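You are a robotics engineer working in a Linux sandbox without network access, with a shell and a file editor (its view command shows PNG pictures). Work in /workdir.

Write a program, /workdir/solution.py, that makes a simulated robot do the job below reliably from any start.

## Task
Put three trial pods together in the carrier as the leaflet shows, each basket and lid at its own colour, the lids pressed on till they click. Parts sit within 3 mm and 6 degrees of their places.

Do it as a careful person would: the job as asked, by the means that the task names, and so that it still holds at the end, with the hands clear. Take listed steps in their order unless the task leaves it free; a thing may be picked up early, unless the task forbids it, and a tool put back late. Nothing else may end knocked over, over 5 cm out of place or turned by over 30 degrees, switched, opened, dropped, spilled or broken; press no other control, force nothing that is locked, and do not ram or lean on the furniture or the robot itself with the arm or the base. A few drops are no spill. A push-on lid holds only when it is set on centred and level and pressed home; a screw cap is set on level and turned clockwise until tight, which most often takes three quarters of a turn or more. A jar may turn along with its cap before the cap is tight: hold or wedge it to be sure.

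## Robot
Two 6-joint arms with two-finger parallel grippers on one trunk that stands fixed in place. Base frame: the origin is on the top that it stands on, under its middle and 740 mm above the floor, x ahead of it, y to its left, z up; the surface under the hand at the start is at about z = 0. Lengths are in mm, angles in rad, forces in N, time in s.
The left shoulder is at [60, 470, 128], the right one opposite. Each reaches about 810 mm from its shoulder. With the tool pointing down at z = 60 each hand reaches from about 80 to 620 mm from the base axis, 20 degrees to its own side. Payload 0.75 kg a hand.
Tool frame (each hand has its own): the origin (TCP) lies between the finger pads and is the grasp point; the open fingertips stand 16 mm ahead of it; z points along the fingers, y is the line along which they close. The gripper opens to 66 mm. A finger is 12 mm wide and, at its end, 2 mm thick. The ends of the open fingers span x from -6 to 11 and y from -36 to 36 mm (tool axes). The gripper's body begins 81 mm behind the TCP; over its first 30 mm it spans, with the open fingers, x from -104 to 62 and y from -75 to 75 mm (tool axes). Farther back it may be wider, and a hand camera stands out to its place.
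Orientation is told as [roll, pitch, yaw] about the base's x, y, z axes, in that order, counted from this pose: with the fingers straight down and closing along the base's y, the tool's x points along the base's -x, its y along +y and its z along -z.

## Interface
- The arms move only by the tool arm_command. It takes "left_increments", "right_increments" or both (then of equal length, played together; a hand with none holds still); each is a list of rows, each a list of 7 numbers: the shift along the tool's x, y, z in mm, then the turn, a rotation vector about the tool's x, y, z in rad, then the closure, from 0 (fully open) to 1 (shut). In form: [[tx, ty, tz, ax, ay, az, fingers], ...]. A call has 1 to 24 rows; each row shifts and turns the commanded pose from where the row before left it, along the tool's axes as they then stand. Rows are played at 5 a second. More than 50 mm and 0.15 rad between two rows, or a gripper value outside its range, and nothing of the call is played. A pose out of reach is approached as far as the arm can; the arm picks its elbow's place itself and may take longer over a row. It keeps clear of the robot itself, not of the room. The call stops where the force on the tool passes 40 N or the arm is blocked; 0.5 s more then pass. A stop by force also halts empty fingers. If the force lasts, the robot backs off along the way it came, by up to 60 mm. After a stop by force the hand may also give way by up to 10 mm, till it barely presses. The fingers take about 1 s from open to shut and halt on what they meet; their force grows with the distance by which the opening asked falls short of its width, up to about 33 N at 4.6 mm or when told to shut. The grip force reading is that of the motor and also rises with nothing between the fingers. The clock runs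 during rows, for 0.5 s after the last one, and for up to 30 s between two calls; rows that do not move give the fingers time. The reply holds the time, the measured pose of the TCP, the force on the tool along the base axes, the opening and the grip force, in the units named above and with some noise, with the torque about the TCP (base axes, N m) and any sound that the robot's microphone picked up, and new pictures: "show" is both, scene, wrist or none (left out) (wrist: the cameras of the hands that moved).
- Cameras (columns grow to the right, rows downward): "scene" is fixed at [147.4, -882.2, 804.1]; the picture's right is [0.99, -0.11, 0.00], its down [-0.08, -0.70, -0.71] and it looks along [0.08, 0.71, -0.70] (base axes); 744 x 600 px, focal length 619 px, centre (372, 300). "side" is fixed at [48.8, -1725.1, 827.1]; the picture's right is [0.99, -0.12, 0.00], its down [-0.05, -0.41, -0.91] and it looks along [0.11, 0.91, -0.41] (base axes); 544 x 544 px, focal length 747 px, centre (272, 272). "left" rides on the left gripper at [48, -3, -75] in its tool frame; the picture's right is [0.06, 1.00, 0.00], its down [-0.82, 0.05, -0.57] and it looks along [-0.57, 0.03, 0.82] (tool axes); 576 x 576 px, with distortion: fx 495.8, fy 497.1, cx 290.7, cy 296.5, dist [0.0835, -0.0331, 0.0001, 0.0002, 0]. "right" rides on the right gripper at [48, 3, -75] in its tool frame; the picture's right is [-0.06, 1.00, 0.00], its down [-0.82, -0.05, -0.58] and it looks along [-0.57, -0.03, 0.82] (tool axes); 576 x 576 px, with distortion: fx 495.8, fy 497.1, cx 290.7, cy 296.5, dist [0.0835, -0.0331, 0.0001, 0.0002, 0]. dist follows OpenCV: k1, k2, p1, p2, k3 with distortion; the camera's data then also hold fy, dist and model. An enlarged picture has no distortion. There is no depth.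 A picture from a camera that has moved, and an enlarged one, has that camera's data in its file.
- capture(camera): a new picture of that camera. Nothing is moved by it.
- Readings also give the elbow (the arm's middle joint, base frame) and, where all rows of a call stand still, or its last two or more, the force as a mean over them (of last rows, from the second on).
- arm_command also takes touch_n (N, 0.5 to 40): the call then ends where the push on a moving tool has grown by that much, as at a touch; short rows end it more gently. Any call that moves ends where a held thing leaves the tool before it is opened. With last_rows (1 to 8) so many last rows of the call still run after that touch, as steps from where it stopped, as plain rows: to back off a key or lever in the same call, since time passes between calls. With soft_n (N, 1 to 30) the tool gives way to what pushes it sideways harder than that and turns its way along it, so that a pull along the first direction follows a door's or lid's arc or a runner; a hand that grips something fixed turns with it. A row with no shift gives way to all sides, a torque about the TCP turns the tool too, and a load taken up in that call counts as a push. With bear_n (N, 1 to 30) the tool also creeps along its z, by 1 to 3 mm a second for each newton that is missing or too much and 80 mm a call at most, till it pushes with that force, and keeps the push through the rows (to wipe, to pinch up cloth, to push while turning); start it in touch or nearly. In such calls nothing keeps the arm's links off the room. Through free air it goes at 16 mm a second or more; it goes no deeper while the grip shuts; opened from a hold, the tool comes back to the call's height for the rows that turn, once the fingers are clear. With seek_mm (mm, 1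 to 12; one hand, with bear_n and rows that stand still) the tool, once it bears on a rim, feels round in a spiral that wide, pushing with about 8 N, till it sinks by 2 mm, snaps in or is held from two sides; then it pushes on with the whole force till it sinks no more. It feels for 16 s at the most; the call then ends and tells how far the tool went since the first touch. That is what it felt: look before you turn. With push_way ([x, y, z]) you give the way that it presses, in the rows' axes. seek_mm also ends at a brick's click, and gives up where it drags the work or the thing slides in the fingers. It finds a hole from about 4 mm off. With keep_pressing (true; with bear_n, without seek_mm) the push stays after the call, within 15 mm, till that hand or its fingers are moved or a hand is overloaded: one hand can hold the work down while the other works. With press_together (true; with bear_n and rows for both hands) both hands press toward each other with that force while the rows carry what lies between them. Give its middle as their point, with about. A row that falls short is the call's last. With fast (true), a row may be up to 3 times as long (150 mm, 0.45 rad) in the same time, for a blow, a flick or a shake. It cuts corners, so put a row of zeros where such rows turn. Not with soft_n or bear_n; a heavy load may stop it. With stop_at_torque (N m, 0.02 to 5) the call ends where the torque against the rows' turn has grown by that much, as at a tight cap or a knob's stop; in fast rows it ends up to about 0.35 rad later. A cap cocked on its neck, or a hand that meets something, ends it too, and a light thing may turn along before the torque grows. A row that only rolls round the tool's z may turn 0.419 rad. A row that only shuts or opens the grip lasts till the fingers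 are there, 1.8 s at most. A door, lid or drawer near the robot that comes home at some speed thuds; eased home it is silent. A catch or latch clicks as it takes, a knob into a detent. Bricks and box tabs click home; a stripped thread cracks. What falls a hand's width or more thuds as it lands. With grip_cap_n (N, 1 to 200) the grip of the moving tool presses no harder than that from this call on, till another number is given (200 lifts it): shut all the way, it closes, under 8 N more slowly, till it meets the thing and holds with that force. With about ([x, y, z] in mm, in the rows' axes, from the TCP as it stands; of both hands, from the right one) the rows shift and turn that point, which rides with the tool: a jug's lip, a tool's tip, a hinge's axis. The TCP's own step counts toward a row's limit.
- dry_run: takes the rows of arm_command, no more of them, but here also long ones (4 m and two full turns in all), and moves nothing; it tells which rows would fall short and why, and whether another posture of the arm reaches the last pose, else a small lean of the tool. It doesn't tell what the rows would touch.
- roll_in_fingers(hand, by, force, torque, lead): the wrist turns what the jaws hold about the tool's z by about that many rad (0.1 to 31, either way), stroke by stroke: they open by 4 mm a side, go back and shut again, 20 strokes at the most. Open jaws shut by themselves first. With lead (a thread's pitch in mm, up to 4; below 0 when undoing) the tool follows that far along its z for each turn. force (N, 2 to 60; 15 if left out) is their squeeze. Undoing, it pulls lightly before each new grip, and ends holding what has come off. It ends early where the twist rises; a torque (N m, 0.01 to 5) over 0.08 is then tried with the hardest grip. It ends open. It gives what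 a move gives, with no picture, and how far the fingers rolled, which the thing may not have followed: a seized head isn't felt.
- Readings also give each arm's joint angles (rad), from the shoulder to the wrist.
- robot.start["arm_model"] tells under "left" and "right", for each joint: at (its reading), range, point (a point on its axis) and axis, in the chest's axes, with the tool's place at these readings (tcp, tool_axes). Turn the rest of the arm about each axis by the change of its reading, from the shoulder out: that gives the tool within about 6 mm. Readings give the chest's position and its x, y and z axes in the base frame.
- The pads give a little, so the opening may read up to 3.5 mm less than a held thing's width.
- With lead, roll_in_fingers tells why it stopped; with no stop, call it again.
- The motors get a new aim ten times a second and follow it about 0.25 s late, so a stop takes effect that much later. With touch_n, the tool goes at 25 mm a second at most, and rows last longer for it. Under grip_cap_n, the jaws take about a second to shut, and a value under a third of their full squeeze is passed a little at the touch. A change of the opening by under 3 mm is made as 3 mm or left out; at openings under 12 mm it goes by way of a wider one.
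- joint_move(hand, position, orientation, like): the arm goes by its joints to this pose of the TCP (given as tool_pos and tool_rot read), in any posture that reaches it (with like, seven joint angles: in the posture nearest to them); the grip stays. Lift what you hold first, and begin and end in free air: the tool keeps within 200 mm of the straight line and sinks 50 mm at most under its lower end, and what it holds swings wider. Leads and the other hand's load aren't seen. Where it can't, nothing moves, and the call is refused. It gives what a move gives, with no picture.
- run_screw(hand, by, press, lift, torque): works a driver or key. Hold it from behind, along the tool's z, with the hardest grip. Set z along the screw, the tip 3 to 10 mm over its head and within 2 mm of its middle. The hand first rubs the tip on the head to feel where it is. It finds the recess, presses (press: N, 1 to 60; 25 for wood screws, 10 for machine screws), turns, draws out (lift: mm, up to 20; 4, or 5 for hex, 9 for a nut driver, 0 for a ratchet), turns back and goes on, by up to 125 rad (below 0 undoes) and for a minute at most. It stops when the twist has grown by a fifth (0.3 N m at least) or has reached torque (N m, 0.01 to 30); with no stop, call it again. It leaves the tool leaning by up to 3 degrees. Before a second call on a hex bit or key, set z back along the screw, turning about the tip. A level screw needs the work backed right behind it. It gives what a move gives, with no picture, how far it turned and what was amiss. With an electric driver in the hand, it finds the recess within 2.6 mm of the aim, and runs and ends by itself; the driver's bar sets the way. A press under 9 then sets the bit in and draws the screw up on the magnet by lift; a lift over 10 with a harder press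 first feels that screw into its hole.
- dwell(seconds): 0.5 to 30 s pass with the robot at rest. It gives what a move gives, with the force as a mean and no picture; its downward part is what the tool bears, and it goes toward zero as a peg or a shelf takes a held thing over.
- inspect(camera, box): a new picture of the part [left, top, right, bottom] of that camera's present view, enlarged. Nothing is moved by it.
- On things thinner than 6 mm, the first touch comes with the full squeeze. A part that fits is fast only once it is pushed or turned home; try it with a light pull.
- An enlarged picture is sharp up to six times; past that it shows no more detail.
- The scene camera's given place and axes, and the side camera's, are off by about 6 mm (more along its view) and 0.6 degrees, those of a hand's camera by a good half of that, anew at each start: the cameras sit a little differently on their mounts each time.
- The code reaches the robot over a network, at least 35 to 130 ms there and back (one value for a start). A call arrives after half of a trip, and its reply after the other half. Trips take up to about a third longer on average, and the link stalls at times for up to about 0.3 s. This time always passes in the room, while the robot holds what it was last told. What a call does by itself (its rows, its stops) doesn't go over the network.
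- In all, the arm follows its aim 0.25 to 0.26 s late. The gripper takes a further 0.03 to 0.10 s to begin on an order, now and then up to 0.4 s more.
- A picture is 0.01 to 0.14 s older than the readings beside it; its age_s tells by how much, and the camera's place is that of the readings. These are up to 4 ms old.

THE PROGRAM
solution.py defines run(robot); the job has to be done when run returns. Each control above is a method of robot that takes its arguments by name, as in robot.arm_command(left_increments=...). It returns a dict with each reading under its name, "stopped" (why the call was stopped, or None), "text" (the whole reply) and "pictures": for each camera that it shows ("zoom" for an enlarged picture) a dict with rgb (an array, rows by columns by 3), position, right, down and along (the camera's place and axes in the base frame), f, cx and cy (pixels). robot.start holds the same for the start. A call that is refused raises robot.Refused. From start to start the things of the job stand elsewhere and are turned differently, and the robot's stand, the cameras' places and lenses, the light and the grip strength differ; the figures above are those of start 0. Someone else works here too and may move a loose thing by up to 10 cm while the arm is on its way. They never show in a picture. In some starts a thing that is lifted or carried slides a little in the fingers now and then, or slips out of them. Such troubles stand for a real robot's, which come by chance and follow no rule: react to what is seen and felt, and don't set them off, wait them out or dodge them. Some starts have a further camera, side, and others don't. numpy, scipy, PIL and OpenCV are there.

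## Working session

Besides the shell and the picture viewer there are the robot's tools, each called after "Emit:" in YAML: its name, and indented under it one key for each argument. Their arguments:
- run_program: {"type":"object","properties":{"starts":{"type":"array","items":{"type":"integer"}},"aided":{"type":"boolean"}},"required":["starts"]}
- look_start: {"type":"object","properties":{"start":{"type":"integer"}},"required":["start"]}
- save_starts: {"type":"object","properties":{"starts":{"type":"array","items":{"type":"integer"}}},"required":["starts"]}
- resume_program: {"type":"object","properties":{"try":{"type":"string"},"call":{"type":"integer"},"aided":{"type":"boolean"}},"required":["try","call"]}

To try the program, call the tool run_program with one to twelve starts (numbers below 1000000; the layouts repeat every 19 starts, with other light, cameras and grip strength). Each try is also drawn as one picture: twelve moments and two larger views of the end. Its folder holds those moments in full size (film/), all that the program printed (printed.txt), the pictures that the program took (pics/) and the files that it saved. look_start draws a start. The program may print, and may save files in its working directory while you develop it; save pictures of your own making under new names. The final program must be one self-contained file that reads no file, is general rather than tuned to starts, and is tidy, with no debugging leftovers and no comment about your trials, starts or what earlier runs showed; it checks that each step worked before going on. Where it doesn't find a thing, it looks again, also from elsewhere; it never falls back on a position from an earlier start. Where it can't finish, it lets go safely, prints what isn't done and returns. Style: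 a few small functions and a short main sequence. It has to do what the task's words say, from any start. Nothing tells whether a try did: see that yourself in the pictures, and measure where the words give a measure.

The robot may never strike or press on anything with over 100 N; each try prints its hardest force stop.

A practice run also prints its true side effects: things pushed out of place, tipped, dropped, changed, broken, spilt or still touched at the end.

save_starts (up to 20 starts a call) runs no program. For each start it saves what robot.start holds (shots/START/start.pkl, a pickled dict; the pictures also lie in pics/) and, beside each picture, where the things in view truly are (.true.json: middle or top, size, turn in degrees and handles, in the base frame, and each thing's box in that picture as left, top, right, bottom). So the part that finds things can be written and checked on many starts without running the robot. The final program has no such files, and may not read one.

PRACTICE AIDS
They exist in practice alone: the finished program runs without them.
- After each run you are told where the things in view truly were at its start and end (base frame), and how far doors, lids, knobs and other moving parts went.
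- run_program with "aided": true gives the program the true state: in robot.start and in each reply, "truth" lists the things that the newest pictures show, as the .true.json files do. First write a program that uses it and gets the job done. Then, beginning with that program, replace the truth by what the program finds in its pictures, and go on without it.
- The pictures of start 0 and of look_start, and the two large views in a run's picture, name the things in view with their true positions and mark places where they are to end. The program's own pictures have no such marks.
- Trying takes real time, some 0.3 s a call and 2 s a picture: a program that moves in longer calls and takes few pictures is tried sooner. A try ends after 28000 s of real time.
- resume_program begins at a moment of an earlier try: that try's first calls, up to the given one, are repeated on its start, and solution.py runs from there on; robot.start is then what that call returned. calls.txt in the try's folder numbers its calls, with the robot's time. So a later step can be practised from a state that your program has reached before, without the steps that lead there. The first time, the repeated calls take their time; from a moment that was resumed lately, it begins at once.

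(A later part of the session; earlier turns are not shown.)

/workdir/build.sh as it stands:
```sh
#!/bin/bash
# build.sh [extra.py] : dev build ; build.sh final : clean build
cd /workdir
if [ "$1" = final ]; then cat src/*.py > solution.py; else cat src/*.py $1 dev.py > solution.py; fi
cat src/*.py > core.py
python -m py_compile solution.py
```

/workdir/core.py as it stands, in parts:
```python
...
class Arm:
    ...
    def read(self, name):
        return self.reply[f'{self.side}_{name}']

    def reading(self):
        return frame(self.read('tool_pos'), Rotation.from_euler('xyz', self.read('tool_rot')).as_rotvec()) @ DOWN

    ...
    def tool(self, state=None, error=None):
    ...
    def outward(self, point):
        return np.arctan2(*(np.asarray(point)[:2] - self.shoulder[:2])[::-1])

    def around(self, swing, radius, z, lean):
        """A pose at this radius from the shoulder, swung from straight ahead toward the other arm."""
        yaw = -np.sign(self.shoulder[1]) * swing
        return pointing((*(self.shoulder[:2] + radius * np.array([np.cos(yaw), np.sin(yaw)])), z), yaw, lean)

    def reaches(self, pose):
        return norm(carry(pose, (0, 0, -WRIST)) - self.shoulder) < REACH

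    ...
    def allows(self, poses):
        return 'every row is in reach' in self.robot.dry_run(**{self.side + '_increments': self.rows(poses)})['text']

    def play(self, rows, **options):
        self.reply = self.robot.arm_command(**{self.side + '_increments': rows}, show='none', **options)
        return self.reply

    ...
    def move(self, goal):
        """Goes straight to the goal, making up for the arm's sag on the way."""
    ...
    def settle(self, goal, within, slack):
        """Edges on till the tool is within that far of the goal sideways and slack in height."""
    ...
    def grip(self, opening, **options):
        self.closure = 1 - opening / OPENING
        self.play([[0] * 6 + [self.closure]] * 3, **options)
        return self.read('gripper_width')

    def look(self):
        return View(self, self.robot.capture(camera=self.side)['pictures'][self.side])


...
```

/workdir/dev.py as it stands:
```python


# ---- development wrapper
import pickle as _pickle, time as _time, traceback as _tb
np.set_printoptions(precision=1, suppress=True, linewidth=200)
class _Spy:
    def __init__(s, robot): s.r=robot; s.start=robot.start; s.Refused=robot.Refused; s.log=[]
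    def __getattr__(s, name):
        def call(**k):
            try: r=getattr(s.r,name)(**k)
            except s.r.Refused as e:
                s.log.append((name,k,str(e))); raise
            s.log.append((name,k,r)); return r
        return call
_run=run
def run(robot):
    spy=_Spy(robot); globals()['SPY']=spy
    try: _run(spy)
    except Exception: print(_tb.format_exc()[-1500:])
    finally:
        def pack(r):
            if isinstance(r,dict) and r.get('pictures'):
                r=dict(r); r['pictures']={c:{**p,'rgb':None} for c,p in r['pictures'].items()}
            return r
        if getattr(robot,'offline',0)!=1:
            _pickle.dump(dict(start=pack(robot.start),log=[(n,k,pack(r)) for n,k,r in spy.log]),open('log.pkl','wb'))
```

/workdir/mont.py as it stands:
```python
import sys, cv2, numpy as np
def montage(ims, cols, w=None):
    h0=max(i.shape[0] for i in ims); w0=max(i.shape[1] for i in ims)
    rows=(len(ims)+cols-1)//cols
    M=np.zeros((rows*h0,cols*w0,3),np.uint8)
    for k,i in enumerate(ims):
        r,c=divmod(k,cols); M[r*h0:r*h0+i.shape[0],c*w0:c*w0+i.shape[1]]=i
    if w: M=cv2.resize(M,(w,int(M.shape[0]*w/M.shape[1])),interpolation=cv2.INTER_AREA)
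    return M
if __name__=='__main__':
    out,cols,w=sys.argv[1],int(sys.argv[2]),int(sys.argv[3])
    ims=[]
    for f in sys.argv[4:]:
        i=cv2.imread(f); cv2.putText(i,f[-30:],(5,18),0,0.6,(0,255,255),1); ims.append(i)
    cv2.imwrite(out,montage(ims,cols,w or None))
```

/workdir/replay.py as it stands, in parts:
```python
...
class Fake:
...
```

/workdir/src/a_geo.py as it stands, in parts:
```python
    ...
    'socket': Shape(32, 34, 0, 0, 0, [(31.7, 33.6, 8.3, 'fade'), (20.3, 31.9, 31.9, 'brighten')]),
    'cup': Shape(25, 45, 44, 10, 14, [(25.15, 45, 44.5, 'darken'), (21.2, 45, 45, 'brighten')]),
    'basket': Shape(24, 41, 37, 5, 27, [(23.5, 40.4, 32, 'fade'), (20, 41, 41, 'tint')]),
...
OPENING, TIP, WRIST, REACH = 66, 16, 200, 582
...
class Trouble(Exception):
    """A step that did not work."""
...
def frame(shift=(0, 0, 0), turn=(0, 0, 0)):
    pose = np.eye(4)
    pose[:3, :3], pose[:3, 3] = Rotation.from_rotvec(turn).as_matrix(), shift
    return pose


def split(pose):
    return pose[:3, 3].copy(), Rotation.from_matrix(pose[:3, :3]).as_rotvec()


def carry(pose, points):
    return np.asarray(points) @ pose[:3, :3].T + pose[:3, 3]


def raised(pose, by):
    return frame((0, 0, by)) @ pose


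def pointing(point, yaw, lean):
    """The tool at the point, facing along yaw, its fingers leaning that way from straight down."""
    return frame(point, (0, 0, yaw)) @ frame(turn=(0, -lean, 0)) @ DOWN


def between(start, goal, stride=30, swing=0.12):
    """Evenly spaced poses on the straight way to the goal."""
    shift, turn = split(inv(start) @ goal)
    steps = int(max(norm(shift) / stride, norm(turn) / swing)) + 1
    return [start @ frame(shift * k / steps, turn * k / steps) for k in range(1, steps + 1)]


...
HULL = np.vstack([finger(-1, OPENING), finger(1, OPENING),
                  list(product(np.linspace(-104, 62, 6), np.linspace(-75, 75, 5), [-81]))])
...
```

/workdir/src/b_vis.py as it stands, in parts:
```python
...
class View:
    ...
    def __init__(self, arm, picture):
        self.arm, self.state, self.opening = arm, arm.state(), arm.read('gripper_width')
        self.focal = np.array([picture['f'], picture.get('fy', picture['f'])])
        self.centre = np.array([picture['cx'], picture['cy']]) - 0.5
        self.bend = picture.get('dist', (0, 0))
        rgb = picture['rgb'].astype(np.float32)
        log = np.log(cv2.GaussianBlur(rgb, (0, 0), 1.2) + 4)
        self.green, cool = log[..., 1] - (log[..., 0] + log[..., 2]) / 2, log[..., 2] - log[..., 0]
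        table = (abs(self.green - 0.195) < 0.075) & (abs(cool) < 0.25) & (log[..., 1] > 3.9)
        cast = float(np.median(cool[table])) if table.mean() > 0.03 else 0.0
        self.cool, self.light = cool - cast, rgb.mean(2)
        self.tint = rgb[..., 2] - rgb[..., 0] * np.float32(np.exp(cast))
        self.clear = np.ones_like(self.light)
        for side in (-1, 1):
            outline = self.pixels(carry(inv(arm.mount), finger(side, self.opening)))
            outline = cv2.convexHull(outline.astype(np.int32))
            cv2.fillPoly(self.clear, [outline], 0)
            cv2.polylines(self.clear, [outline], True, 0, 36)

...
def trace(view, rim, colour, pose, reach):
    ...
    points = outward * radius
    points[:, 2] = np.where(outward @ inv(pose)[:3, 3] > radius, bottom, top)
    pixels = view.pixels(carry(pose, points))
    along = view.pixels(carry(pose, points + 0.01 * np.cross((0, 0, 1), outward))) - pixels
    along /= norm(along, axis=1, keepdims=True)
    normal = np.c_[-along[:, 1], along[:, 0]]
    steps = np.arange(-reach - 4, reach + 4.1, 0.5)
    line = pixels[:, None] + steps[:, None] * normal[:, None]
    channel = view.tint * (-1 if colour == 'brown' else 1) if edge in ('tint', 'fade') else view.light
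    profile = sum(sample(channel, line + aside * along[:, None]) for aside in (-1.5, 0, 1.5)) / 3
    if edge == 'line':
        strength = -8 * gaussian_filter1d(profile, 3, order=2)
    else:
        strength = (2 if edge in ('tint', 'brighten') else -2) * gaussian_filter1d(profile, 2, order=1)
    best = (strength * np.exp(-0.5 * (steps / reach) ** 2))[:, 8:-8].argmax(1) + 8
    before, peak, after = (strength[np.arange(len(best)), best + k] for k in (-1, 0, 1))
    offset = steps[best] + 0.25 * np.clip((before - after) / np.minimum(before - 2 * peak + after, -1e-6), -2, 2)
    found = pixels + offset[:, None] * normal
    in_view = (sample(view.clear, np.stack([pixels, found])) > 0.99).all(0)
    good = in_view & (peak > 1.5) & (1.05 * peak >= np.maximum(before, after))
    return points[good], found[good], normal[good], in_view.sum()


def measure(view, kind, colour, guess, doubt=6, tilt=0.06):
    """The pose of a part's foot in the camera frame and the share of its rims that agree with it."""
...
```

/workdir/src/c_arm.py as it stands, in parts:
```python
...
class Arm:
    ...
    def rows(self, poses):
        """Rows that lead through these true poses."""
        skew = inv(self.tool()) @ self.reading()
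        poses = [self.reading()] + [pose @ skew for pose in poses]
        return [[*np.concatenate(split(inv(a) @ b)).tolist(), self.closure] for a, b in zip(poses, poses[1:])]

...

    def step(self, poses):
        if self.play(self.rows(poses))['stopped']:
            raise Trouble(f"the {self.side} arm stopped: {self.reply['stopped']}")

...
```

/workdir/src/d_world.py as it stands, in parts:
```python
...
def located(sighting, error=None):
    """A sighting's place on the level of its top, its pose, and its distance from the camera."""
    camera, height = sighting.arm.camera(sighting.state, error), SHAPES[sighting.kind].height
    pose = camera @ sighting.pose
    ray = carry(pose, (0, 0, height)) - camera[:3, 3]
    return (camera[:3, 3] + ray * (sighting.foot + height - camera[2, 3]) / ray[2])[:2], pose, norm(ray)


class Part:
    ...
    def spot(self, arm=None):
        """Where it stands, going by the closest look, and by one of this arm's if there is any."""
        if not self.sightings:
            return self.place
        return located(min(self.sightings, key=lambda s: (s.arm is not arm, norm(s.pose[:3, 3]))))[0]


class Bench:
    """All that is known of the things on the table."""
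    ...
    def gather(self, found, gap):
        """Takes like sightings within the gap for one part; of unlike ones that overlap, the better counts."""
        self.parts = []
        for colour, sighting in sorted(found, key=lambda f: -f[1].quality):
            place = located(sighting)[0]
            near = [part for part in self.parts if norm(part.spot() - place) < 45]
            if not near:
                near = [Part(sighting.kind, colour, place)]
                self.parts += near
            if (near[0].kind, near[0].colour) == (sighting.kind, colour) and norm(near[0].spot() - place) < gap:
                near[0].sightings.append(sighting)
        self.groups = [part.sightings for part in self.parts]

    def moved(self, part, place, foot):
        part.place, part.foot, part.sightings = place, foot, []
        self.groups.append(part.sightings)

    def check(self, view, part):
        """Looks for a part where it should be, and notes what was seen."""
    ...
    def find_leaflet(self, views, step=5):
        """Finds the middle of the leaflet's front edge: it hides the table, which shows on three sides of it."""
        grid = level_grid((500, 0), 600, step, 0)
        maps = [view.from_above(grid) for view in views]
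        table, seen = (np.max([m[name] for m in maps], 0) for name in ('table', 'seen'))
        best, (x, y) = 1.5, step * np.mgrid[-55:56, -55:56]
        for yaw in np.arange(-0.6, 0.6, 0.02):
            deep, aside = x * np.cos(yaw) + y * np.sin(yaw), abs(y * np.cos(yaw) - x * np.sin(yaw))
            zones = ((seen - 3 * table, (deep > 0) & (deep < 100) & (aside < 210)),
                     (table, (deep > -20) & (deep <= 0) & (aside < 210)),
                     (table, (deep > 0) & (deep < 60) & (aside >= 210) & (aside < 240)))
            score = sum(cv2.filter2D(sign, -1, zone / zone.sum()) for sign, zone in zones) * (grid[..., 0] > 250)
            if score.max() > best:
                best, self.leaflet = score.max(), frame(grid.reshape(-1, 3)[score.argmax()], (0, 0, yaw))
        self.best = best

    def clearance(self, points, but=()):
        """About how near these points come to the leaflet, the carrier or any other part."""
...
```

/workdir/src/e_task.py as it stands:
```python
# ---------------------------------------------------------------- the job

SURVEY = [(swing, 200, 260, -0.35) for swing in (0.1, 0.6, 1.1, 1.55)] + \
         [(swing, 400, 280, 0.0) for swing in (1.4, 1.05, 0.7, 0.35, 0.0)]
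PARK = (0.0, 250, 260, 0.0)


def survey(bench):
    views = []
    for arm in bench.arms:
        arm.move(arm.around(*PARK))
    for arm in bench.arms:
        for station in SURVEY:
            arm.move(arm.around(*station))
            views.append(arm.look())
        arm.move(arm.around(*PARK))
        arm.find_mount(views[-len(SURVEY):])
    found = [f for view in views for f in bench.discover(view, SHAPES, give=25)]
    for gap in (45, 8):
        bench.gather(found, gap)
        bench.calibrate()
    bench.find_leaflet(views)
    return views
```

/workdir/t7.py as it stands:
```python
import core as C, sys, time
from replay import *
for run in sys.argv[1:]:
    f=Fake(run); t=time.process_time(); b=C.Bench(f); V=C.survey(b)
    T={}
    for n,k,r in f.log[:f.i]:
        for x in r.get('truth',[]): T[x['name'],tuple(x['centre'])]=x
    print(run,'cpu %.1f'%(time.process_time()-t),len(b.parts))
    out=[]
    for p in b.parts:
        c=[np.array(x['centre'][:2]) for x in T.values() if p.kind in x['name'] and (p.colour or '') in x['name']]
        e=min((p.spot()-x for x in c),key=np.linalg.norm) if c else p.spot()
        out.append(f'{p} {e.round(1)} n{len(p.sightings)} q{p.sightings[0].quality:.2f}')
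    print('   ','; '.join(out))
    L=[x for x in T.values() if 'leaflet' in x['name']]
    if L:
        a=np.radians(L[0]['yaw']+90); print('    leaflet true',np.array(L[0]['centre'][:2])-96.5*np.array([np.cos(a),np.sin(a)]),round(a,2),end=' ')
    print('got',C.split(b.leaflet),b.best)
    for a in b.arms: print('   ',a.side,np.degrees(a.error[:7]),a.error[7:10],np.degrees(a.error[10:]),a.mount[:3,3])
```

```bash
cd /workdir; cat > ed.py <<'E'
def sub(f,a,b):
    s=open(f).read(); assert s.count(a)==1,(f,a,s.count(a)); open(f,'w').write(s.replace(a,b))
def cut(f,a,b,new):
    s=open(f).read(); i=s.index(a); j=s.index(b,i+1) if b else len(s); open(f,'w').write(s[:i]+new+s[j:])
E
python - <<'E'
from ed import *
sub('src/d_world.py',"key=lambda f: -f[1].quality):","key=lambda f: ((f[0], f[1].kind) == ('brown', 'basket'), -f[1].quality)):")
sub('src/d_world.py',"        self.best = best\n","")
E
sed -i 's/,b.best)/)/' t7.py
cat >> src/e_task.py <<'E'
LEANS = (0.0, 0.2, 0.35, 0.5, 0.65, -0.25, -0.5)
HEADROOM = 100
Grasp = namedtuple('Grasp', 'arm lean yaw_from yaw_to')


def grip_pose(shape, place, foot, yaw, lean):
    return pointing((*place, foot + shape.grip), yaw, lean) @ frame((0, 0, shape.bite - TIP))


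def aloft(pose, shape):
    """The pose straight above, at which such a part hangs clear of all else."""
    return raised(pose, HEADROOM + shape.grip + TIP - shape.bite - pose[2, 3])


def yaws(bench, arm, part, place, foot, lean, but):
    """(cost, yaw, pose) for the ways in which this arm reaches the part at that place, best first."""
    ways = []
    for turn in np.linspace(-1.5, 1.5, 11):
        yaw = arm.outward(place) + turn
        pose = grip_pose(part.shape, place, foot, yaw, lean)
        if arm.reaches(aloft(pose, part.shape)):
            gap = bench.clearance(carry(pose, HULL), but)
            ways.append((abs(turn) * (1 + 4 * abs(lean)) + 0.03 * max(20 - gap, 0) ** 2, yaw, pose))
    return sorted(ways, key=lambda way: way[0])


def make_way(bench, arm):
    for other in bench.arms:
        if other is not arm and norm(other.tool()[:3, 3] - other.around(*PARK)[:3, 3]) > 30:
            travel(bench, other, other.around(*PARK))


def plan(bench, part, place, foot):
    """The handiest grasp with which one arm can bring the part to the place, or None."""
    options = []
    pod = [other for other in bench.parts if other is part or norm(other.spot() - place) < 20]
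    for arm, lean in product(bench.arms, LEANS):
        here = yaws(bench, arm, part, part.spot(), part.foot, lean, pod)
        there = yaws(bench, arm, part, place, foot, lean, pod)
        options += [(3 * abs(lean) + a[0] + b[0], Grasp(arm, lean, a[1], b[1]), (a[2], b[2]))
                    for a, b in product(here[:5], there[:3])]
    verdicts = {}
    for cost, grasp, poses in sorted(options, key=lambda option: option[0]):
        make_way(bench, grasp.arm)
        for pose in poses:
            key = grasp.arm, pose.tobytes()
            if key not in verdicts:
                verdicts[key] = grasp.arm.allows([aloft(pose, part.shape), pose])
            if not verdicts[key]:
                break
        else:
            return grasp


def travel(bench, arm, goal):
    """Rises above the parts and goes to the goal, by a bend toward the shoulder if the leaflet is in the way."""
    if arm.tool()[2, 3] < HEADROOM + TIP:
        arm.move(raised(arm.tool(), HEADROOM + TIP + 10 - arm.tool()[2, 3]))
    start, routes = arm.tool(), []
    middle = start @ frame(*(0.5 * x for x in split(inv(start) @ goal)))
    radius = middle[:3, 3] - (*arm.shoulder[:2], middle[2, 3])
    for bend in (0, 50, 100, 150):
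        via = frame(-bend * radius / norm(radius)) @ middle
        points = np.vstack([carry(pose, HULL) for pose in between(start, via) + between(via, goal)])
        routes.append((min(bench.clearance(points, bench.parts), 25) - 0.03 * bend, [via, goal] if bend else [goal]))
    for pose in max(routes, key=lambda route: route[0])[1]:
        arm.move(pose)


def descend(arm, goal, way, distances, within=0.8):
    """Comes down to the goal against the given way in ever shorter steps, so that friction lags alike in each."""
    for distance in distances:
        ok = arm.settle(frame(distance * np.asarray(way)) @ goal, within + 0.03 * distance, 0.7 + 0.25 * distance)
        print('   d', distance, ok, (arm.tool() - frame(distance * np.asarray(way)) @ goal)[:3, 3], len(arm.robot.log))


def inspect(bench, arm, part, yaw, lean, back):
    """Looks at the part from that far behind its grip."""
    arm.move(grip_pose(part.shape, part.spot(arm), part.foot, yaw, lean) @ frame((0, 0, -back)))
    s = bench.check(arm.look(), part)
    print('  look', part, back, s and (located(s)[0], located(s)[1][2, 3].round(1), np.degrees(located(s)[1][:2, 2]), round(s.quality, 2)))
    return s


def take(bench, part, grasp):
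    arm, lean, yaw, _ = grasp
    travel(bench, arm, aloft(grip_pose(part.shape, part.spot(arm), part.foot, yaw, lean), part.shape))
    for back in (75, 30):
        if not inspect(bench, arm, part, yaw, lean, back):
            raise Trouble(f'the {part} is not where it was')
    goal = grip_pose(part.shape, part.spot(arm), part.foot, yaw, lean)
    descend(arm, goal, -goal[:3, 2], (18, 8, 3, 0))
    width = arm.grip(0, grip_cap_n=15 if part.kind == 'cup' else 200)
    print('  grip', width, arm.read('gripper_force'))
    if abs(width + 1.5 - 2 * part.shape.radius) > 5:
        raise Trouble(f'the {part} is not between the fingers')
    arm.move(aloft(goal, part.shape))


def in_hand(arm, part, lean):
    """The pose of the held part in the tool frame."""
    view = arm.look()
    camera = inv(arm.tool()) @ view.pose()
    expected = inv(grip_pose(part.shape, (0, 0), 0, 0, lean))
    pose, quality = measure(view, part.kind, part.colour, inv(camera) @ expected)
    d = split(inv(expected) @ camera @ pose)
    print('  held', d[0], np.degrees(d[1]), round(quality, 2))
    if quality < 0.5:
        raise Trouble(f'the {part} is not seen in the hand')
    return camera @ pose


def put(bench, part, grasp, place, foot):
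    arm, lean, _, yaw = grasp
    in_hand(arm, part, lean)
    travel(bench, arm, aloft(grip_pose(part.shape, place, foot, yaw, lean), part.shape))
    goal = frame((*place, foot + 1.5), (0, 0, yaw)) @ inv(in_hand(arm, part, lean))
    descend(arm, goal, (0, 0, 1), (45, 30, 20, 10, 4, 0) if part.kind != 'lid' else (30, 18, 10, 6))
    if part.kind == 'lid':
        lid_test(bench, arm, part, goal)
    arm.grip(OPENING)
    bench.moved(part, place, foot)
    arm.move(raised(arm.tool(), 35))
    return inspect(bench, arm, part, yaw, lean, 70)


E
cat > x1.py <<'E'
def lid_test(bench,arm,part,goal):
    for k in range(14):
        r=arm.play([[*(arm.tool()[:3,:3].T@[0,0,-2.5]),0,0,0,1]]+[[0]*6+[1]]*2)
        print('   push',k,(arm.tool()-goal)[:3,3],np.array(arm.read('mean force')),r['stopped'],[(k,r[k]) for k in r if 'sound' in k], 'click' in r['text'])
        if 'click' in r['text']: print(r['text']); break
def run(robot):
    bench=Bench(robot)
    survey(bench)
    get=lambda k,c:[p for p in bench.parts if (p.kind,p.colour)==(k,c)]
    for colour in ('brown',):
        base=get('socket',colour)[0]
        for kind in ('cup','basket','lid'):
            part=min(get(kind,None if kind=='cup' else colour),key=lambda p:p.spot()[1])
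            g=plan(bench,part,base.spot(),part.shape.seat)
            print(part,part.spot(),g.arm.side,np.round(g[1:],2))
            if kind=='cup':
                travel(bench,g.arm,aloft(grip_pose(part.shape,base.spot(),0,g.yaw_to,g.lean),part.shape))
                bench.check(g.arm.look(),base); print('socket',base.spot())
            take(bench,part,g)
            put(bench,part,g,base.spot(g.arm),part.shape.seat)
            print([(t['name'],t['centre'],t.get('tilt')) for t in robot.log[-1][2]['truth'] if np.hypot(*(t['centre'][:2]-base.spot()))<40])
            base=part
E
./build.sh x1.py
```

```text
(no output)
```

Emit:
run_program:
  starts: [0]
  aided: true

```text
start 0: the program ran to its end; ended at 86 s after 81 calls; force stops 0; side effects: trial cup is still touched; picture: runs/009_start0/film.png
truly, at the start (base frame, mm): empty pod cup middle [249.0, 83.0, 22.0], turned -6.0 degrees; teal filter basket middle [420.0, -407.0, 21.0], turned 126.0 degrees; empty pod cup middle [337.0, 173.0, 22.0], turned -41.0 degrees; brown filter basket middle [392.0, -541.0, 21.0], turned -172.0 degrees; empty pod cup middle [515.0, 258.0, 22.0], turned 177.0 degrees; blue filter basket middle [294.0, -342.0, 21.0], turned 45.0 degrees; teal pod lid middle [129.0, -118.0, 8.0], turned 9.0 degrees; brown pod lid middle [245.0, -17.0, 8.0], turned 9.0 degrees; blue pod lid middle [227.0, -101.0, 8.0], turned 156.0 degrees; pod leaflet middle [619.0, -116.0, 133.0], turned -76.0 degrees
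truly, at the end (base frame, mm): empty pod cup middle [406.0, -101.0, 120.0], turned -31.0 degrees; teal filter basket middle [420.0, -407.0, 21.0], turned 126.0 degrees; empty pod cup middle [337.0, 173.0, 22.0], turned -41.0 degrees; brown filter basket middle [392.0, -541.0, 21.0], turned -172.0 degrees; empty pod cup middle [515.0, 258.0, 22.0], turned 177.0 degrees; blue filter basket middle [294.0, -342.0, 21.0], turned 45.0 degrees; teal pod lid middle [129.0, -118.0, 8.0], turned 9.0 degrees; brown pod lid middle [245.0, -17.0, 8.0], turned 9.0 degrees; blue pod lid middle [227.0, -101.0, 8.0], turned 156.0 degrees; pod leaflet middle [619.0, -116.0, 133.0], turned -76.0 degrees
empty cup [244.3  84.2] right [0.3 1.2 0.8]
socket [405.1 -97.4]
  look empty cup 75 (array([243.7,  84.3]), np.float64(0.5), array([ 0.4, -0.4]), np.float64(0.89))
  look empty cup 30 (array([243.7,  84.1]), np.float64(0.3), array([ 0.4, -0.5]), np.float64(0.87))
   d 18 True [-1.3  0.2 -2.6] 63
   d 8 True [ 0.6 -0.8 -2. ] 66
   d 3 True [ 0.8 -0.2 -0.1] 68
   d 0 True [-0.1  0.5  0.4] 75
  grip 46.6 15.1
  held [ 0.7  0.3 -3.4] [ 0.2 -1.3  0. ] 0.76
  held [ 3.  -1.9  1.6] [-2.1 -7.   0. ] 0.4
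Traceback (most recent call last):
  File "solution.py", line 681, in run
    try: _run(spy)
         ~~~~^^^^^
  File "solution.py", line 661, in run
    put(bench,part,g,base.spot(g.arm),part.shape.seat)
    ~~~^^^^^^^^^^^^^^^^^^^^^^^^^^^^^^^^^^^^^^^^^^^^^^^
  File "solution.py", line 632, in put
    goal = frame((*place, foot + 1.5), (0, 0, yaw)) @ inv(in_hand(arm, part, lean))
                                                          ~~~~~~~^^^^^^^^^^^^^^^^^
  File "solution.py", line 624, in in_hand
    raise Trouble(f'the {part} is not seen in the hand')
<run_path>.Trouble: the empty cup is not seen in the hand
```

```bash
cd /workdir; python mont.py tmp/a.png 4 2000 $(ls runs/009_start0/pics/*right.png | tail -4); python - <<'E'
from replay import *
import core as C
f=Fake('runs/009_start0')
for i,(n,k,r) in enumerate(f.log):
    if i>54 and n=='arm_command':
        R=np.array(k['right_increments']); print(i,len(R),R[:,:3].sum(0).round(1),(R[:,3:6].sum(0)*1000).round(),'->',r['right_tool_pos'],(np.array(r['right_tool_rot'])*1000).round(),(np.array(r['right_joint angles'])*1000).round()[[0,1,3,4,5,6]],r['right_ft_force'],r['right_gripper_width'])
print(f.log[-2][2]['text'])
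E
```

```text
55 1 [ 5.1  1.5 16.4] [-1. 23. -2.] -> [243.3, 76.0, 82.1] [ -28. -358. 1274.] [1253.  586. 1239.  -24.  958.   -5.] [-1.1, -1.8, 1.9] 65.9
57 1 [-1.3  1.1 11.3] [ 0.  1. -0.] -> [244.0, 77.9, 67.8] [ -28. -346. 1272.] [1255.  616. 1234.  -26.  946.   -2.] [-2.1, -5.8, -0.5] 65.9
58 1 [-4.5  0.9 -2.8] [ -1. -11.  -2.] -> [245.4, 82.4, 71.9] [ -28. -359. 1271.] [1255.  620. 1216.  -28.  946.    2.] [-3.0, -5.9, -0.1] 65.9
59 1 [ 1.3  1.  -0.6] [-1.  2. -3.] -> [244.1, 82.8, 72.0] [ -28. -359. 1271.] [1257.  620. 1216.  -30.  946.    3.] [0.2, -1.9, 1.0] 65.9
60 1 [ 1.3 -0.4 -0.5] [-1.  2. -3.] -> [244.4, 82.8, 72.0] [ -32. -359. 1274.] [1258.  621. 1216.  -31.  946.    3.] [0.3, -1.5, -0.3] 65.9
61 1 [ 1.4 -0.1 -0.5] [-4.  2. -0.] -> [243.4, 82.6, 71.3] [ -28. -358. 1278.] [1258.  621. 1216.  -24.  946.   -5.] [0.5, 3.5, 1.2] 65.9
62 1 [ 0.7 -1.  -1. ] [1. 1. 3.] -> [242.7, 81.5, 69.3] [ -28. -353. 1279.] [1258.  621. 1222.  -24.  946.   -7.] [1.6, 4.4, 0.8] 65.9
63 1 [-1.1 -1.2  7.6] [ 2. -4.  4.] -> [244.1, 83.2, 69.6] [ -30. -363. 1275.] [1258.  621. 1222.  -30.  935.    0.] [0.1, -1.1, 1.1] 65.9
64 1 [ 0.9 -0.3  7.2] [-2.  6.  0.] -> [243.9, 84.4, 61.6] [ -26. -359. 1276.] [1258.  637. 1222.  -26.  923.   -2.] [-0.3, -3.3, 0.1] 65.9
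65 1 [-0.9 -1.  -0.7] [2. 2. 1.] -> [245.7, 83.9, 60.6] [ -26. -358. 1274.] [1255.  639. 1222.  -24.  923.   -5.] [-2.3, -7.0, 0.5] 65.9
66 1 [-1.2  0.9  3.3] [ 2.  1. -1.] -> [246.4, 85.3, 56.1] [ -26. -354. 1274.] [1253.  651. 1213.  -24.  923.   -5.] [-1.9, -6.1, -0.1] 65.9
67 1 [-1.3  1.  -1.4] [ 2. -3. -1.] -> [246.4, 86.1, 57.7] [ -26. -356. 1274.] [1253.  653. 1208.  -24.  927.   -5.] [-1.8, -7.0, -0.4] 65.9
68 1 [0.  0.9 2.8] [ 2. -1. -1.] -> [247.0, 87.7, 56.7] [ -28. -356. 1271.] [1255.  660. 1197.  -28.  929.    0.] [-0.4, -7.0, 0.1] 65.9
69 1 [1.2 0.9 1.3] [-1. -1. -3.] -> [245.7, 88.2, 56.7] [ -31. -355. 1274.] [1258.  660. 1196.  -31.  930.    3.] [-0.2, -3.0, 0.8] 65.9
70 1 [ 1.3 -0.5  1.3] [-3. -2. -1.] -> [244.6, 89.5, 54.5] [ -26. -363. 1279.] [1258.  661. 1204.  -24.  913.   -7.] [0.8, 2.8, 1.2] 65.9
71 1 [ 1.4 -1.9 -1.1] [3. 6. 4.] -> [245.1, 87.4, 51.1] [ -29. -358. 1276.] [1258.  661. 1215.  -30.  908.    0.] [1.2, 4.4, 0.7] 65.9
72 1 [-1.6 -0.9 -3.6] [-1.  1.  1.] -> [245.0, 83.9, 49.9] [ -26. -340. 1276.] [1255.  661. 1215.  -24.  925.   -5.] [-1.5, -4.4, -1.5] 65.9
73 1 [-5.  -0.  -3.7] [  2. -17.   2.] -> [247.4, 85.4, 52.0] [ -33. -351. 1271.] [1255.  661. 1210.  -35.  922.    7.] [0.0, -1.0, -1.1] 65.9
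74 1 [-2.4  1.9 -2.5] [-6. -6. -3.] -> [245.8, 87.8, 55.4] [ -23. -356. 1273.] [1255.  660. 1201.  -23.  925.   -3.] [-0.9, -3.2, -2.0] 65.9
75 3 [0. 0. 0.] [0. 0. 0.] -> [246.2, 88.9, 57.5] [ -24. -358. 1271.] [1255.  660. 1196.  -23.  929.   -2.] [-0.4, -3.5, 0.6] 46.6
76 4 [-32.7  -2.5 -92.3] [ 3.  1. -4.] -> [246.0, 86.5, 144.0] [ -27. -351. 1272.] [1257.  599. 1007.  -24. 1185.   -7.] [0.3, 0.3, -2.3] 46.6
78 6 [  61.3 -149.3  -26.6] [101.   4. 270.] -> [356.1, -31.6, 160.8] [ -22. -365.  990.] [ 984.  358. 1351.  -24. 1070.    5.] [4.7, 5.2, -0.1] 46.6
79 3 [ 23.2 -81.3  -0.9] [ 58.  11. 137.] -> [407.6, -97.5, 152.5] [ -21. -353.  836.] [ 827.  302. 1461.  -21. 1028.    2.] [4.6, 5.3, 0.5] 46.6
clock: 85.5
left_tool_pos: [312.1, 468.3, 258.0]
left_tool_rot: [-0.007, 0.0, 0.0]
left_ft_force: [-0.2, -0.5, 0.3]
left_torque: [0.01, 0.01, 0.0]
left_gripper_width: 65.9
left_gripper_force: 0.0
left_joint angles: [0.002, -0.347, 0.0, 1.827, 0.007, 1.663, 0.002]
left_elbow: [14.1, 470.1, 430.1]
right_tool_pos: [407.6, -97.5, 152.5]
right_tool_rot: [-0.021, -0.353, 0.836]
right_ft_force: [4.6, 5.3, 0.5]
right_torque: [-0.1, 0.05, 0.0]
right_gripper_width: 46.6
right_gripper_force: 15.3
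right_joint angles: [0.827, 0.302, 0.0, 1.461, -0.021, 1.028, 0.002]
right_elbow: [159.1, -363.0, 397.0]
right joints allow a turn about the tool's z of: [2.967, -2.967]
chest position: [0.1, -0.2, 128.0]
chest axes: [[1.0, 0.0, 0.0], [0.0, 1.0, 0.0], [0.0, 0.0, 1.0]]
```

View /workdir/tmp/a.png

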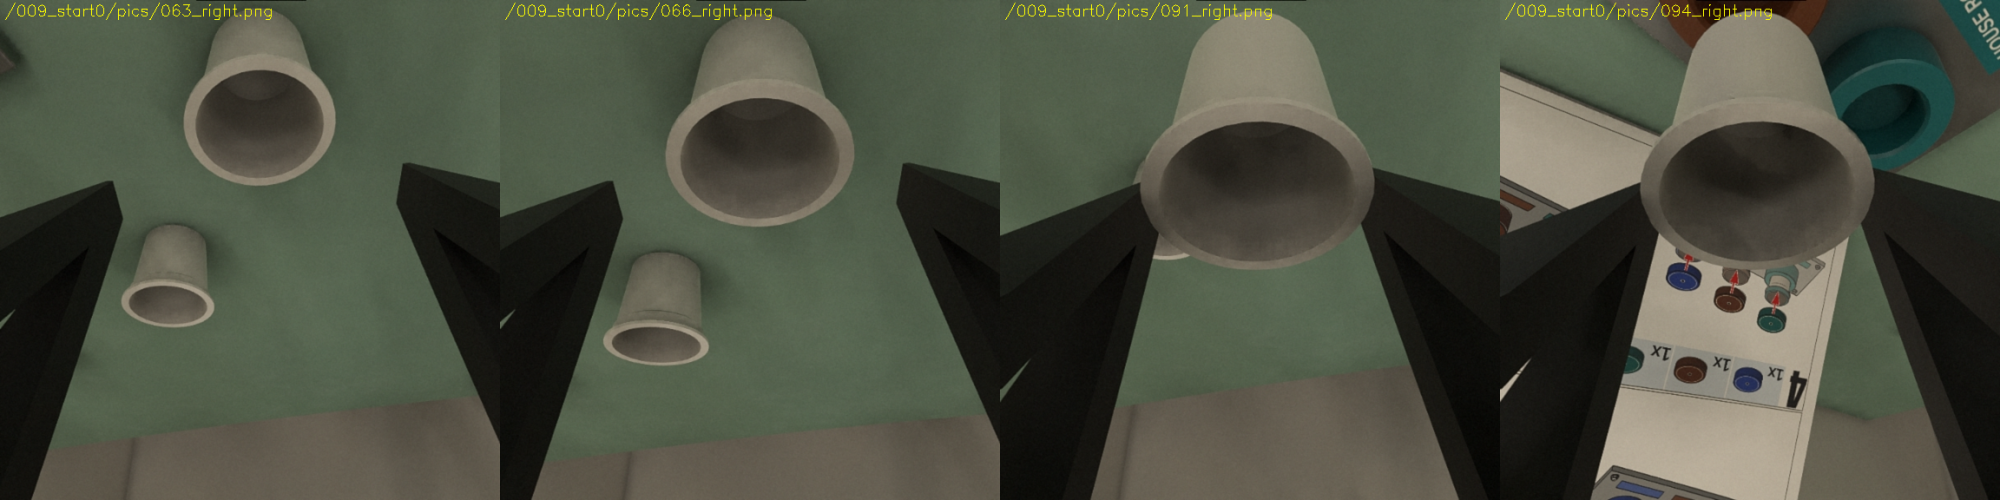

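```bash
cd /workdir; cat > x2.py <<'E'
def run(robot):
    bench=Bench(robot); arm=bench.arms[0]
    for a in bench.arms: a.move(a.around(*PARK))
    arm.move(arm.around(0.8,480,150,0))
    def show(t): print(t,(arm.reading()[:3,3]-p0)@R0,(np.array(arm.read('joint angles'))*1000).round()[[0,1,3,4,5,6]],arm.reply['clock'])
    p0=arm.reading()[:3,3];R0=arm.reading()[:3,:3]
    for d in ([0,0,0],[0,0,30],[0,0,5],[0,0,2],[0,2,0],[0,2,0],[0,2,0],[0,-2,0],[0,-2,0],[0,-2,0],[2,0,0],[2,0,0],[2,0,0],[-2,0,0],[-2,0,0],[-2,0,0],[0,0,-4],[0,0,-4],[0,0,-4],[0,0,-4]):
        arm.play([[*d,0,0,0,0]]); show(d)
        for k in range(2): arm.play([[0]*7]*(1+4*k)); show('     ')
E
./build.sh x2.py
```

```text
(no output)
```

Emit:
run_program:
  starts: [0]
  aided: true

```text
start 0: the program ran to its end; ended at 76 s after 67 calls; force stops 0; side effects: none; picture: runs/010_start0/film.png
truly, at the start (base frame, mm): empty pod cup middle [249.0, 83.0, 22.0], turned -6.0 degrees; teal filter basket middle [420.0, -407.0, 21.0], turned 126.0 degrees; empty pod cup middle [337.0, 173.0, 22.0], turned -41.0 degrees; brown filter basket middle [392.0, -541.0, 21.0], turned -172.0 degrees; empty pod cup middle [515.0, 258.0, 22.0], turned 177.0 degrees; blue filter basket middle [294.0, -342.0, 21.0], turned 45.0 degrees; teal pod lid middle [129.0, -118.0, 8.0], turned 9.0 degrees; brown pod lid middle [245.0, -17.0, 8.0], turned 9.0 degrees; blue pod lid middle [227.0, -101.0, 8.0], turned 156.0 degrees; pod leaflet middle [619.0, -116.0, 133.0], turned -76.0 degrees
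truly, at the end (base frame, mm): empty pod cup middle [249.0, 83.0, 22.0], turned -6.0 degrees; teal filter basket middle [420.0, -407.0, 21.0], turned 126.0 degrees; empty pod cup middle [337.0, 173.0, 22.0], turned -41.0 degrees; brown filter basket middle [392.0, -541.0, 21.0], turned -172.0 degrees; empty pod cup middle [515.0, 258.0, 22.0], turned 177.0 degrees; blue filter basket middle [294.0, -342.0, 21.0], turned 45.0 degrees; teal pod lid middle [129.0, -118.0, 8.0], turned 9.0 degrees; brown pod lid middle [245.0, -17.0, 8.0], turned 9.0 degrees; blue pod lid middle [227.0, -101.0, 8.0], turned 156.0 degrees; pod leaflet middle [619.0, -116.0, 133.0], turned -76.0 degrees

      [-2.   5.8 34.9] [ 810.  459. 1299.    0. 1377.    3.] 37.4
[0, -2, 0] [-2.   5.6 35. ] [ 808.  461. 1299.    0. 1377.    2.] 38.2
      [-2.   5.5 35. ] [ 808.  461. 1297.    0. 1377.    2.] 39.0
      [-2.1  5.4 35.1] [ 808.  461. 1297.    0. 1377.    2.] 40.6
[0, -2, 0] [-2.2  3.6 35.3] [ 805.  461. 1297.    0. 1377.    0.] 41.4
      [-2.2  3.6 35.3] [ 805.  461. 1297.    0. 1377.    0.] 42.2
      [-2.2  3.5 35.4] [ 805.  461. 1297.    0. 1377.   -2.] 43.8
[2, 0, 0] [-1.5  3.1 36.6] [ 803.  461. 1300.    0. 1375.   -2.] 44.6
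      [-1.4  3.1 36.7] [ 803.  461. 1300.    0. 1375.   -2.] 45.4
      [-1.2  3.  37. ] [ 803.  461. 1300.    0. 1375.   -3.] 47.0
[2, 0, 0] [ 1.5  2.8 40.9] [ 803.  461. 1314.    0. 1372.   -3.] 47.8
      [ 1.6  2.8 40.9] [ 803.  461. 1316.    0. 1372.   -3.] 48.6
      [ 1.7  2.9 41. ] [ 803.  461. 1316.    0. 1370.   -3.] 50.2
[2, 0, 0] [ 3.3  2.9 43.2] [ 803.  461. 1325.    0. 1368.   -3.] 51.0
      [ 3.4  2.8 43.2] [ 803.  461. 1325.    0. 1368.   -3.] 51.8
      [ 3.5  2.8 43.1] [ 803.  459. 1326.    0. 1367.   -3.] 53.4
[-2, 0, 0] [ 3.6  2.7 43. ] [ 803.  459. 1326.    0. 1367.   -3.] 54.2
      [ 3.4  2.7 42.9] [ 803.  459. 1326.    0. 1367.   -3.] 55.0
      [ 3.3  2.4 42.5] [ 803.  459. 1325.    0. 1367.   -3.] 56.6
[-2, 0, 0] [ 1.9  2.7 40.6] [ 803.  459. 1319.    0. 1368.   -3.] 57.4
      [ 1.7  2.7 40.4] [ 803.  459. 1319.    0. 1368.   -3.] 58.1
      [ 1.5  2.6 40.1] [ 803.  459. 1318.    0. 1370.   -3.] 59.7
[-2, 0, 0] [-0.1  2.5 37.2] [ 803.  459. 1307.    0. 1374.   -3.] 60.5
      [-0.5  2.4 36.4] [ 803.  459. 1304.    0. 1375.   -3.] 61.4
      [-0.8  2.4 36.3] [ 803.  459. 1304.    0. 1375.   -3.] 63.0
[0, 0, -4] [-0.4  2.4 34.5] [ 803.  459. 1297.    0. 1386.   -3.] 63.9
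      [-0.5  2.4 34.4] [ 803.  459. 1295.    0. 1388.   -3.] 64.7
      [-0.7  2.3 34.2] [ 803.  459. 1295.    0. 1388.   -3.] 66.3
[0, 0, -4] [-0.3  2.4 32.1] [ 801.  461. 1288.    0. 1398.   -3.] 67.1
      [-0.3  2.3 32. ] [ 801.  461. 1288.    0. 1398.   -3.] 67.9
      [-0.6  2.3 31.7] [ 801.  461. 1286.    0. 1400.   -3.] 69.5
[0, 0, -4] [-0.3  2.  30.1] [ 801.  461. 1281.    0. 1408.   -3.] 70.3
      [-0.4  2.  29.9] [ 801.  461. 1279.    0. 1408.   -3.] 71.1
      [-0.5  2.  29.3] [ 801.  461. 1279.    0. 1408.   -3.] 72.7
[0, 0, -4] [-0.4  2.1 25.8] [ 801.  459. 1267.    0. 1424.   -3.] 73.5
      [-0.4  2.1 24.9] [ 801.  459. 1264.    0. 1426.   -3.] 74.3
      [-0.7  2.1 24.5] [ 801.  459. 1264.    0. 1426.   -3.] 75.9
```

```bash
cd /workdir; head -26 runs/010_start0/printed.txt; python - <<'E'
from replay import *
f=Fake('runs/010_start0'); print(np.array(f.log[6][1]['right_increments']).sum(0), f.log[6][2]['right_tool_pos'], f.log[7][2]['right_tool_pos'])
E
```

```text
[0, 0, 0] [-0.4 -0.  -0.1] [ 798.  440. 1213.    0. 1487.   -3.] 12.5
      [-0.5  0.1 -0.1] [ 798.  440. 1211.    0. 1487.   -3.] 13.3
      [-0.5 -0.1 -0.2] [ 798.  440. 1211.    0. 1489.   -3.] 14.9
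[0, 0, 30] [-2.3  0.3 25.5] [ 798.  450. 1281.    0. 1398.   -3.] 15.7
      [-1.9  0.3 26.4] [ 798.  450. 1283.    0. 1396.   -3.] 16.5
      [-1.6  0.4 26.8] [ 799.  452. 1285.    0. 1396.   -3.] 18.1
[0, 0, 5] [-2.8  0.7 30.4] [ 799.  456. 1290.    0. 1382.   -3.] 18.9
      [-2.8  0.7 30.7] [ 799.  456. 1290.    0. 1382.   -3.] 19.7
      [-2.8  0.7 31.2] [ 799.  456. 1292.    0. 1382.   -3.] 21.3
[0, 0, 2] [-2.8  0.7 32.1] [ 799.  456. 1293.    0. 1379.   -3.] 22.1
      [-2.8  0.7 32.4] [ 799.  457. 1293.    0. 1379.   -3.] 22.9
      [-2.4  0.7 32.8] [ 799.  457. 1295.    0. 1377.   -3.] 24.5
[0, 2, 0] [-2.4  0.9 33. ] [ 799.  457. 1295.    0. 1377.   -3.] 25.3
      [-2.4  1.  33.2] [ 799.  457. 1295.    0. 1377.   -3.] 26.1
      [-2.1  1.  33.3] [ 799.  457. 1297.    0. 1377.   -3.] 27.7
[0, 2, 0] [-2.1  2.9 33.6] [ 803.  457. 1297.    0. 1377.   -2.] 28.5
      [-2.1  3.2 33.7] [ 805.  457. 1297.    0. 1377.   -2.] 29.3
      [-2.1  3.4 34. ] [ 805.  459. 1297.    0. 1377.   -2.] 30.9
[0, 2, 0] [-2.1  5.5 34.1] [ 810.  459. 1297.    0. 1377.    3.] 31.7
      [-2.1  5.5 34.2] [ 810.  459. 1297.    0. 1377.    3.] 32.5
      [-2.2  5.6 34.4] [ 810.  459. 1297.    0. 1377.    3.] 34.2
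[0, -2, 0] [-2.1  5.6 34.6] [ 810.  459. 1297.    0. 1377.    3.] 35.0
      [-2.1  5.7 34.6] [ 810.  459. 1297.    0. 1377.    3.] 35.8
      [-2.   5.8 34.9] [ 810.  459. 1299.    0. 1377.    3.] 37.4
[0, -2, 0] [-2.   5.6 35. ] [ 808.  461. 1299.    0. 1377.    2.] 38.2
      [-2.   5.5 35. ] [ 808.  461. 1297.    0. 1377.    2.] 39.0
[-23.69  16.26   8.61  -0.    -0.    -0.06   0.  ] [395.8, -126.0, 150.0] [396.1, -125.7, 150.1]
```

```bash
cd /workdir; python - <<'E'
from ed import *
sub('src/c_arm.py',"""    def step(self, poses):
        if self.play(self.rows(poses))['stopped']:""","""    def step(self, poses, rest=3):
        if self.play(self.rows(poses) + [[0] * 6 + [self.closure]] * rest)['stopped']:""")
sub('src/a_geo.py',"(25.15, 45, 44.5, 'darken')","(25.15, 45, 44.5, 'any')")
sub('src/b_vis.py',"self.cool, self.light = cool - cast, rgb.mean(2)","self.rgb, self.cool, self.light = rgb, cool - cast, rgb.mean(2)")
sub('src/b_vis.py',"""    channel = view.tint * (-1 if colour == 'brown' else 1) if edge in ('tint', 'fade') else view.light
""","""    channel = view.tint * (-1 if colour == 'brown' else 1) if edge in ('tint', 'fade') else view.rgb if edge == 'any' else view.light
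""")
sub('src/b_vis.py',"""    else:
        strength = (2""","""    elif edge == 'any':
        strength = 2 * norm(gaussian_filter1d(profile, 2, axis=1, order=1), axis=2)
    else:
        strength = (2""")
sub('src/e_task.py',"if quality < 0.5:","if quality < 0.3:")
E
./build.sh x1.py
```

```text
(no output)
```

Emit:
run_program:
  starts: [0]
  aided: true

```text
start 0: the program ran to its end; ended at 337 s after 243 calls; force stops 0; side effects: none; picture: runs/011_start0/film.png
truly, at the start (base frame, mm): empty pod cup middle [249.0, 83.0, 22.0], turned -6.0 degrees; teal filter basket middle [420.0, -407.0, 21.0], turned 126.0 degrees; empty pod cup middle [337.0, 173.0, 22.0], turned -41.0 degrees; brown filter basket middle [392.0, -541.0, 21.0], turned -172.0 degrees; empty pod cup middle [515.0, 258.0, 22.0], turned 177.0 degrees; blue filter basket middle [294.0, -342.0, 21.0], turned 45.0 degrees; teal pod lid middle [129.0, -118.0, 8.0], turned 9.0 degrees; brown pod lid middle [245.0, -17.0, 8.0], turned 9.0 degrees; blue pod lid middle [227.0, -101.0, 8.0], turned 156.0 degrees; pod leaflet middle [619.0, -116.0, 133.0], turned -76.0 degrees
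truly, at the end (base frame, mm): empty pod cup middle [410.0, -100.0, 36.0], turned -31.0 degrees; teal filter basket middle [420.0, -407.0, 21.0], turned 126.0 degrees; empty pod cup middle [337.0, 173.0, 22.0], turned -41.0 degrees; brown filter basket middle [411.0, -101.0, 47.0], turned -120.0 degrees; empty pod cup middle [515.0, 258.0, 22.0], turned 177.0 degrees; blue filter basket middle [294.0, -342.0, 21.0], turned 45.0 degrees; teal pod lid middle [129.0, -118.0, 8.0], turned 9.0 degrees; brown pod lid middle [410.0, -100.0, 63.0], turned -10.0 degrees; blue pod lid middle [227.0, -101.0, 8.0], turned 156.0 degrees; pod leaflet middle [619.0, -116.0, 133.0], turned -76.0 degrees
look brown basket 75 (array([ 388.3, -538.7]), np.float64(-1.5), array([0.4, 0.8]), np.float64(0.97))
  look brown basket 30 (array([ 388.4, -538.6]), np.float64(-1.0), array([1.1, 0.4]), np.float64(0.99))
   d 18 True [-1.3 -0.1 -2.3] 131
   d 8 True [-0.2 -0.2 -0.6] 139
   d 3 True [ 0.1 -0.5 -0.8] 143
   d 0 True [ 0.3 -0.5 -0.2] 150
  grip 45.3 32.5
  held [-1.1 -0.3 -1.3] [-0.5  1.   0. ] 0.99
  held [-1.1 -0.1 -1.5] [-0.2  1.1 -0. ] 1.0
   d 45 True [ 2.   0.7 -5.7] 158
   d 30 True [-0.5 -0.4 -4.8] 159
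   d 20 True [-0.5 -0.4  5.2] 159
   d 10 True [-0.2  0.5  0.7] 161
   d 4 False [1.4 1.3 1.3] 173
   d 0 False [-1.6 -0.7 -0.3] 185
  look brown basket 70 (array([406. , -98.6]), np.float64(26.0), array([0.7, 0.3]), np.float64(0.94))
[('empty pod cup', [411.0, -100.0, 36.0], 0), ('brown filter basket', [412.0, -100.0, 47.0], 0)]
brown lid [239.5 -16.2] right [0.  1.2 0.8]
  look brown lid 75 (array([239.6, -16.3]), np.float64(1.0), array([ 0.9, -0. ]), np.float64(0.94))
  look brown lid 30 (array([239.6, -16. ]), np.float64(0.8), array([ 0.8, -0. ]), np.float64(0.99))
   d 18 True [-0.3  0.3  0.5] 198
   d 8 True [-0.4  0.1 -0. ] 199
   d 3 True [-0.3 -0.4 -0.7] 200
   d 0 True [-0.3  0.3 -0.5] 208
  grip 53.8 32.6
  held [-0.7  0.1  1.1] [0.3 0.7 0. ] 0.94
  held [0.1 0.  0.4] [-0.1  0.5  0. ] 0.87
   d 30 True [-0.  -0.6 -6.3] 217
   d 18 True [-0.3 -0.7 -0. ] 218
   d 10 True [-1.  -0.1 -0.7] 220
   d 6 True [-0.3  0.3 -1.4] 224
   push 0 [-0.3  0.3  4.6] [-1.  -1.4  0.1] None [] False
   push 1 [0.8 1.4 4.3] [0.7 0.8 1.4] None [] False
   push 2 [0.9 1.4 2.5] [1.5 1.5 1.4] None [] False
   push 3 [0.7 1.2 0.5] [1.  1.1 2.1] None [] False
   push 4 [ 0.6  1.1 -1. ] [0.  0.7 5. ] None [] False
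   push 5 [ 0.9  2.1 -1.9] [ 0.4  1.1 10.5] None [] False
   push 6 [ 1.3  2.5 -2.3] [ 0.2  1.2 11.7] None [] False
   push 7 [ 1.6  2.9 -2.4] [-0.4 -0.1 12.4] None [] False
   push 8 [ 2.   3.2 -2.6] [-0.6 -0.5 15.8] None [] False
   push 9 [ 2.   3.4 -3.3] [-1.6 -0.3 16.9] None [] False
   push 10 [ 2.1  3.4 -3.8] [-0.7  0.7 17.9] None [] False
   push 11 [ 2.1  3.7 -4.1] [-1.8 -1.  20.1] None [] False
   push 12 [ 2.2  3.9 -4.2] [-4.1 -3.2 21.3] None [] False
   push 13 [ 2.4  4.3 -4.3] [-4.8 -4.3 24.2] None [] False
  look brown lid 70 (array([404.1, -99.4]), np.float64(54.5), array([ 0.9, -0.1]), np.float64(0.93))
[('empty pod cup', [410.0, -100.0, 36.0], 0), ('brown filter basket', [411.0, -101.0, 47.0], 0), ('brown pod lid', [410.0, -100.0, 63.0], 0)]
```

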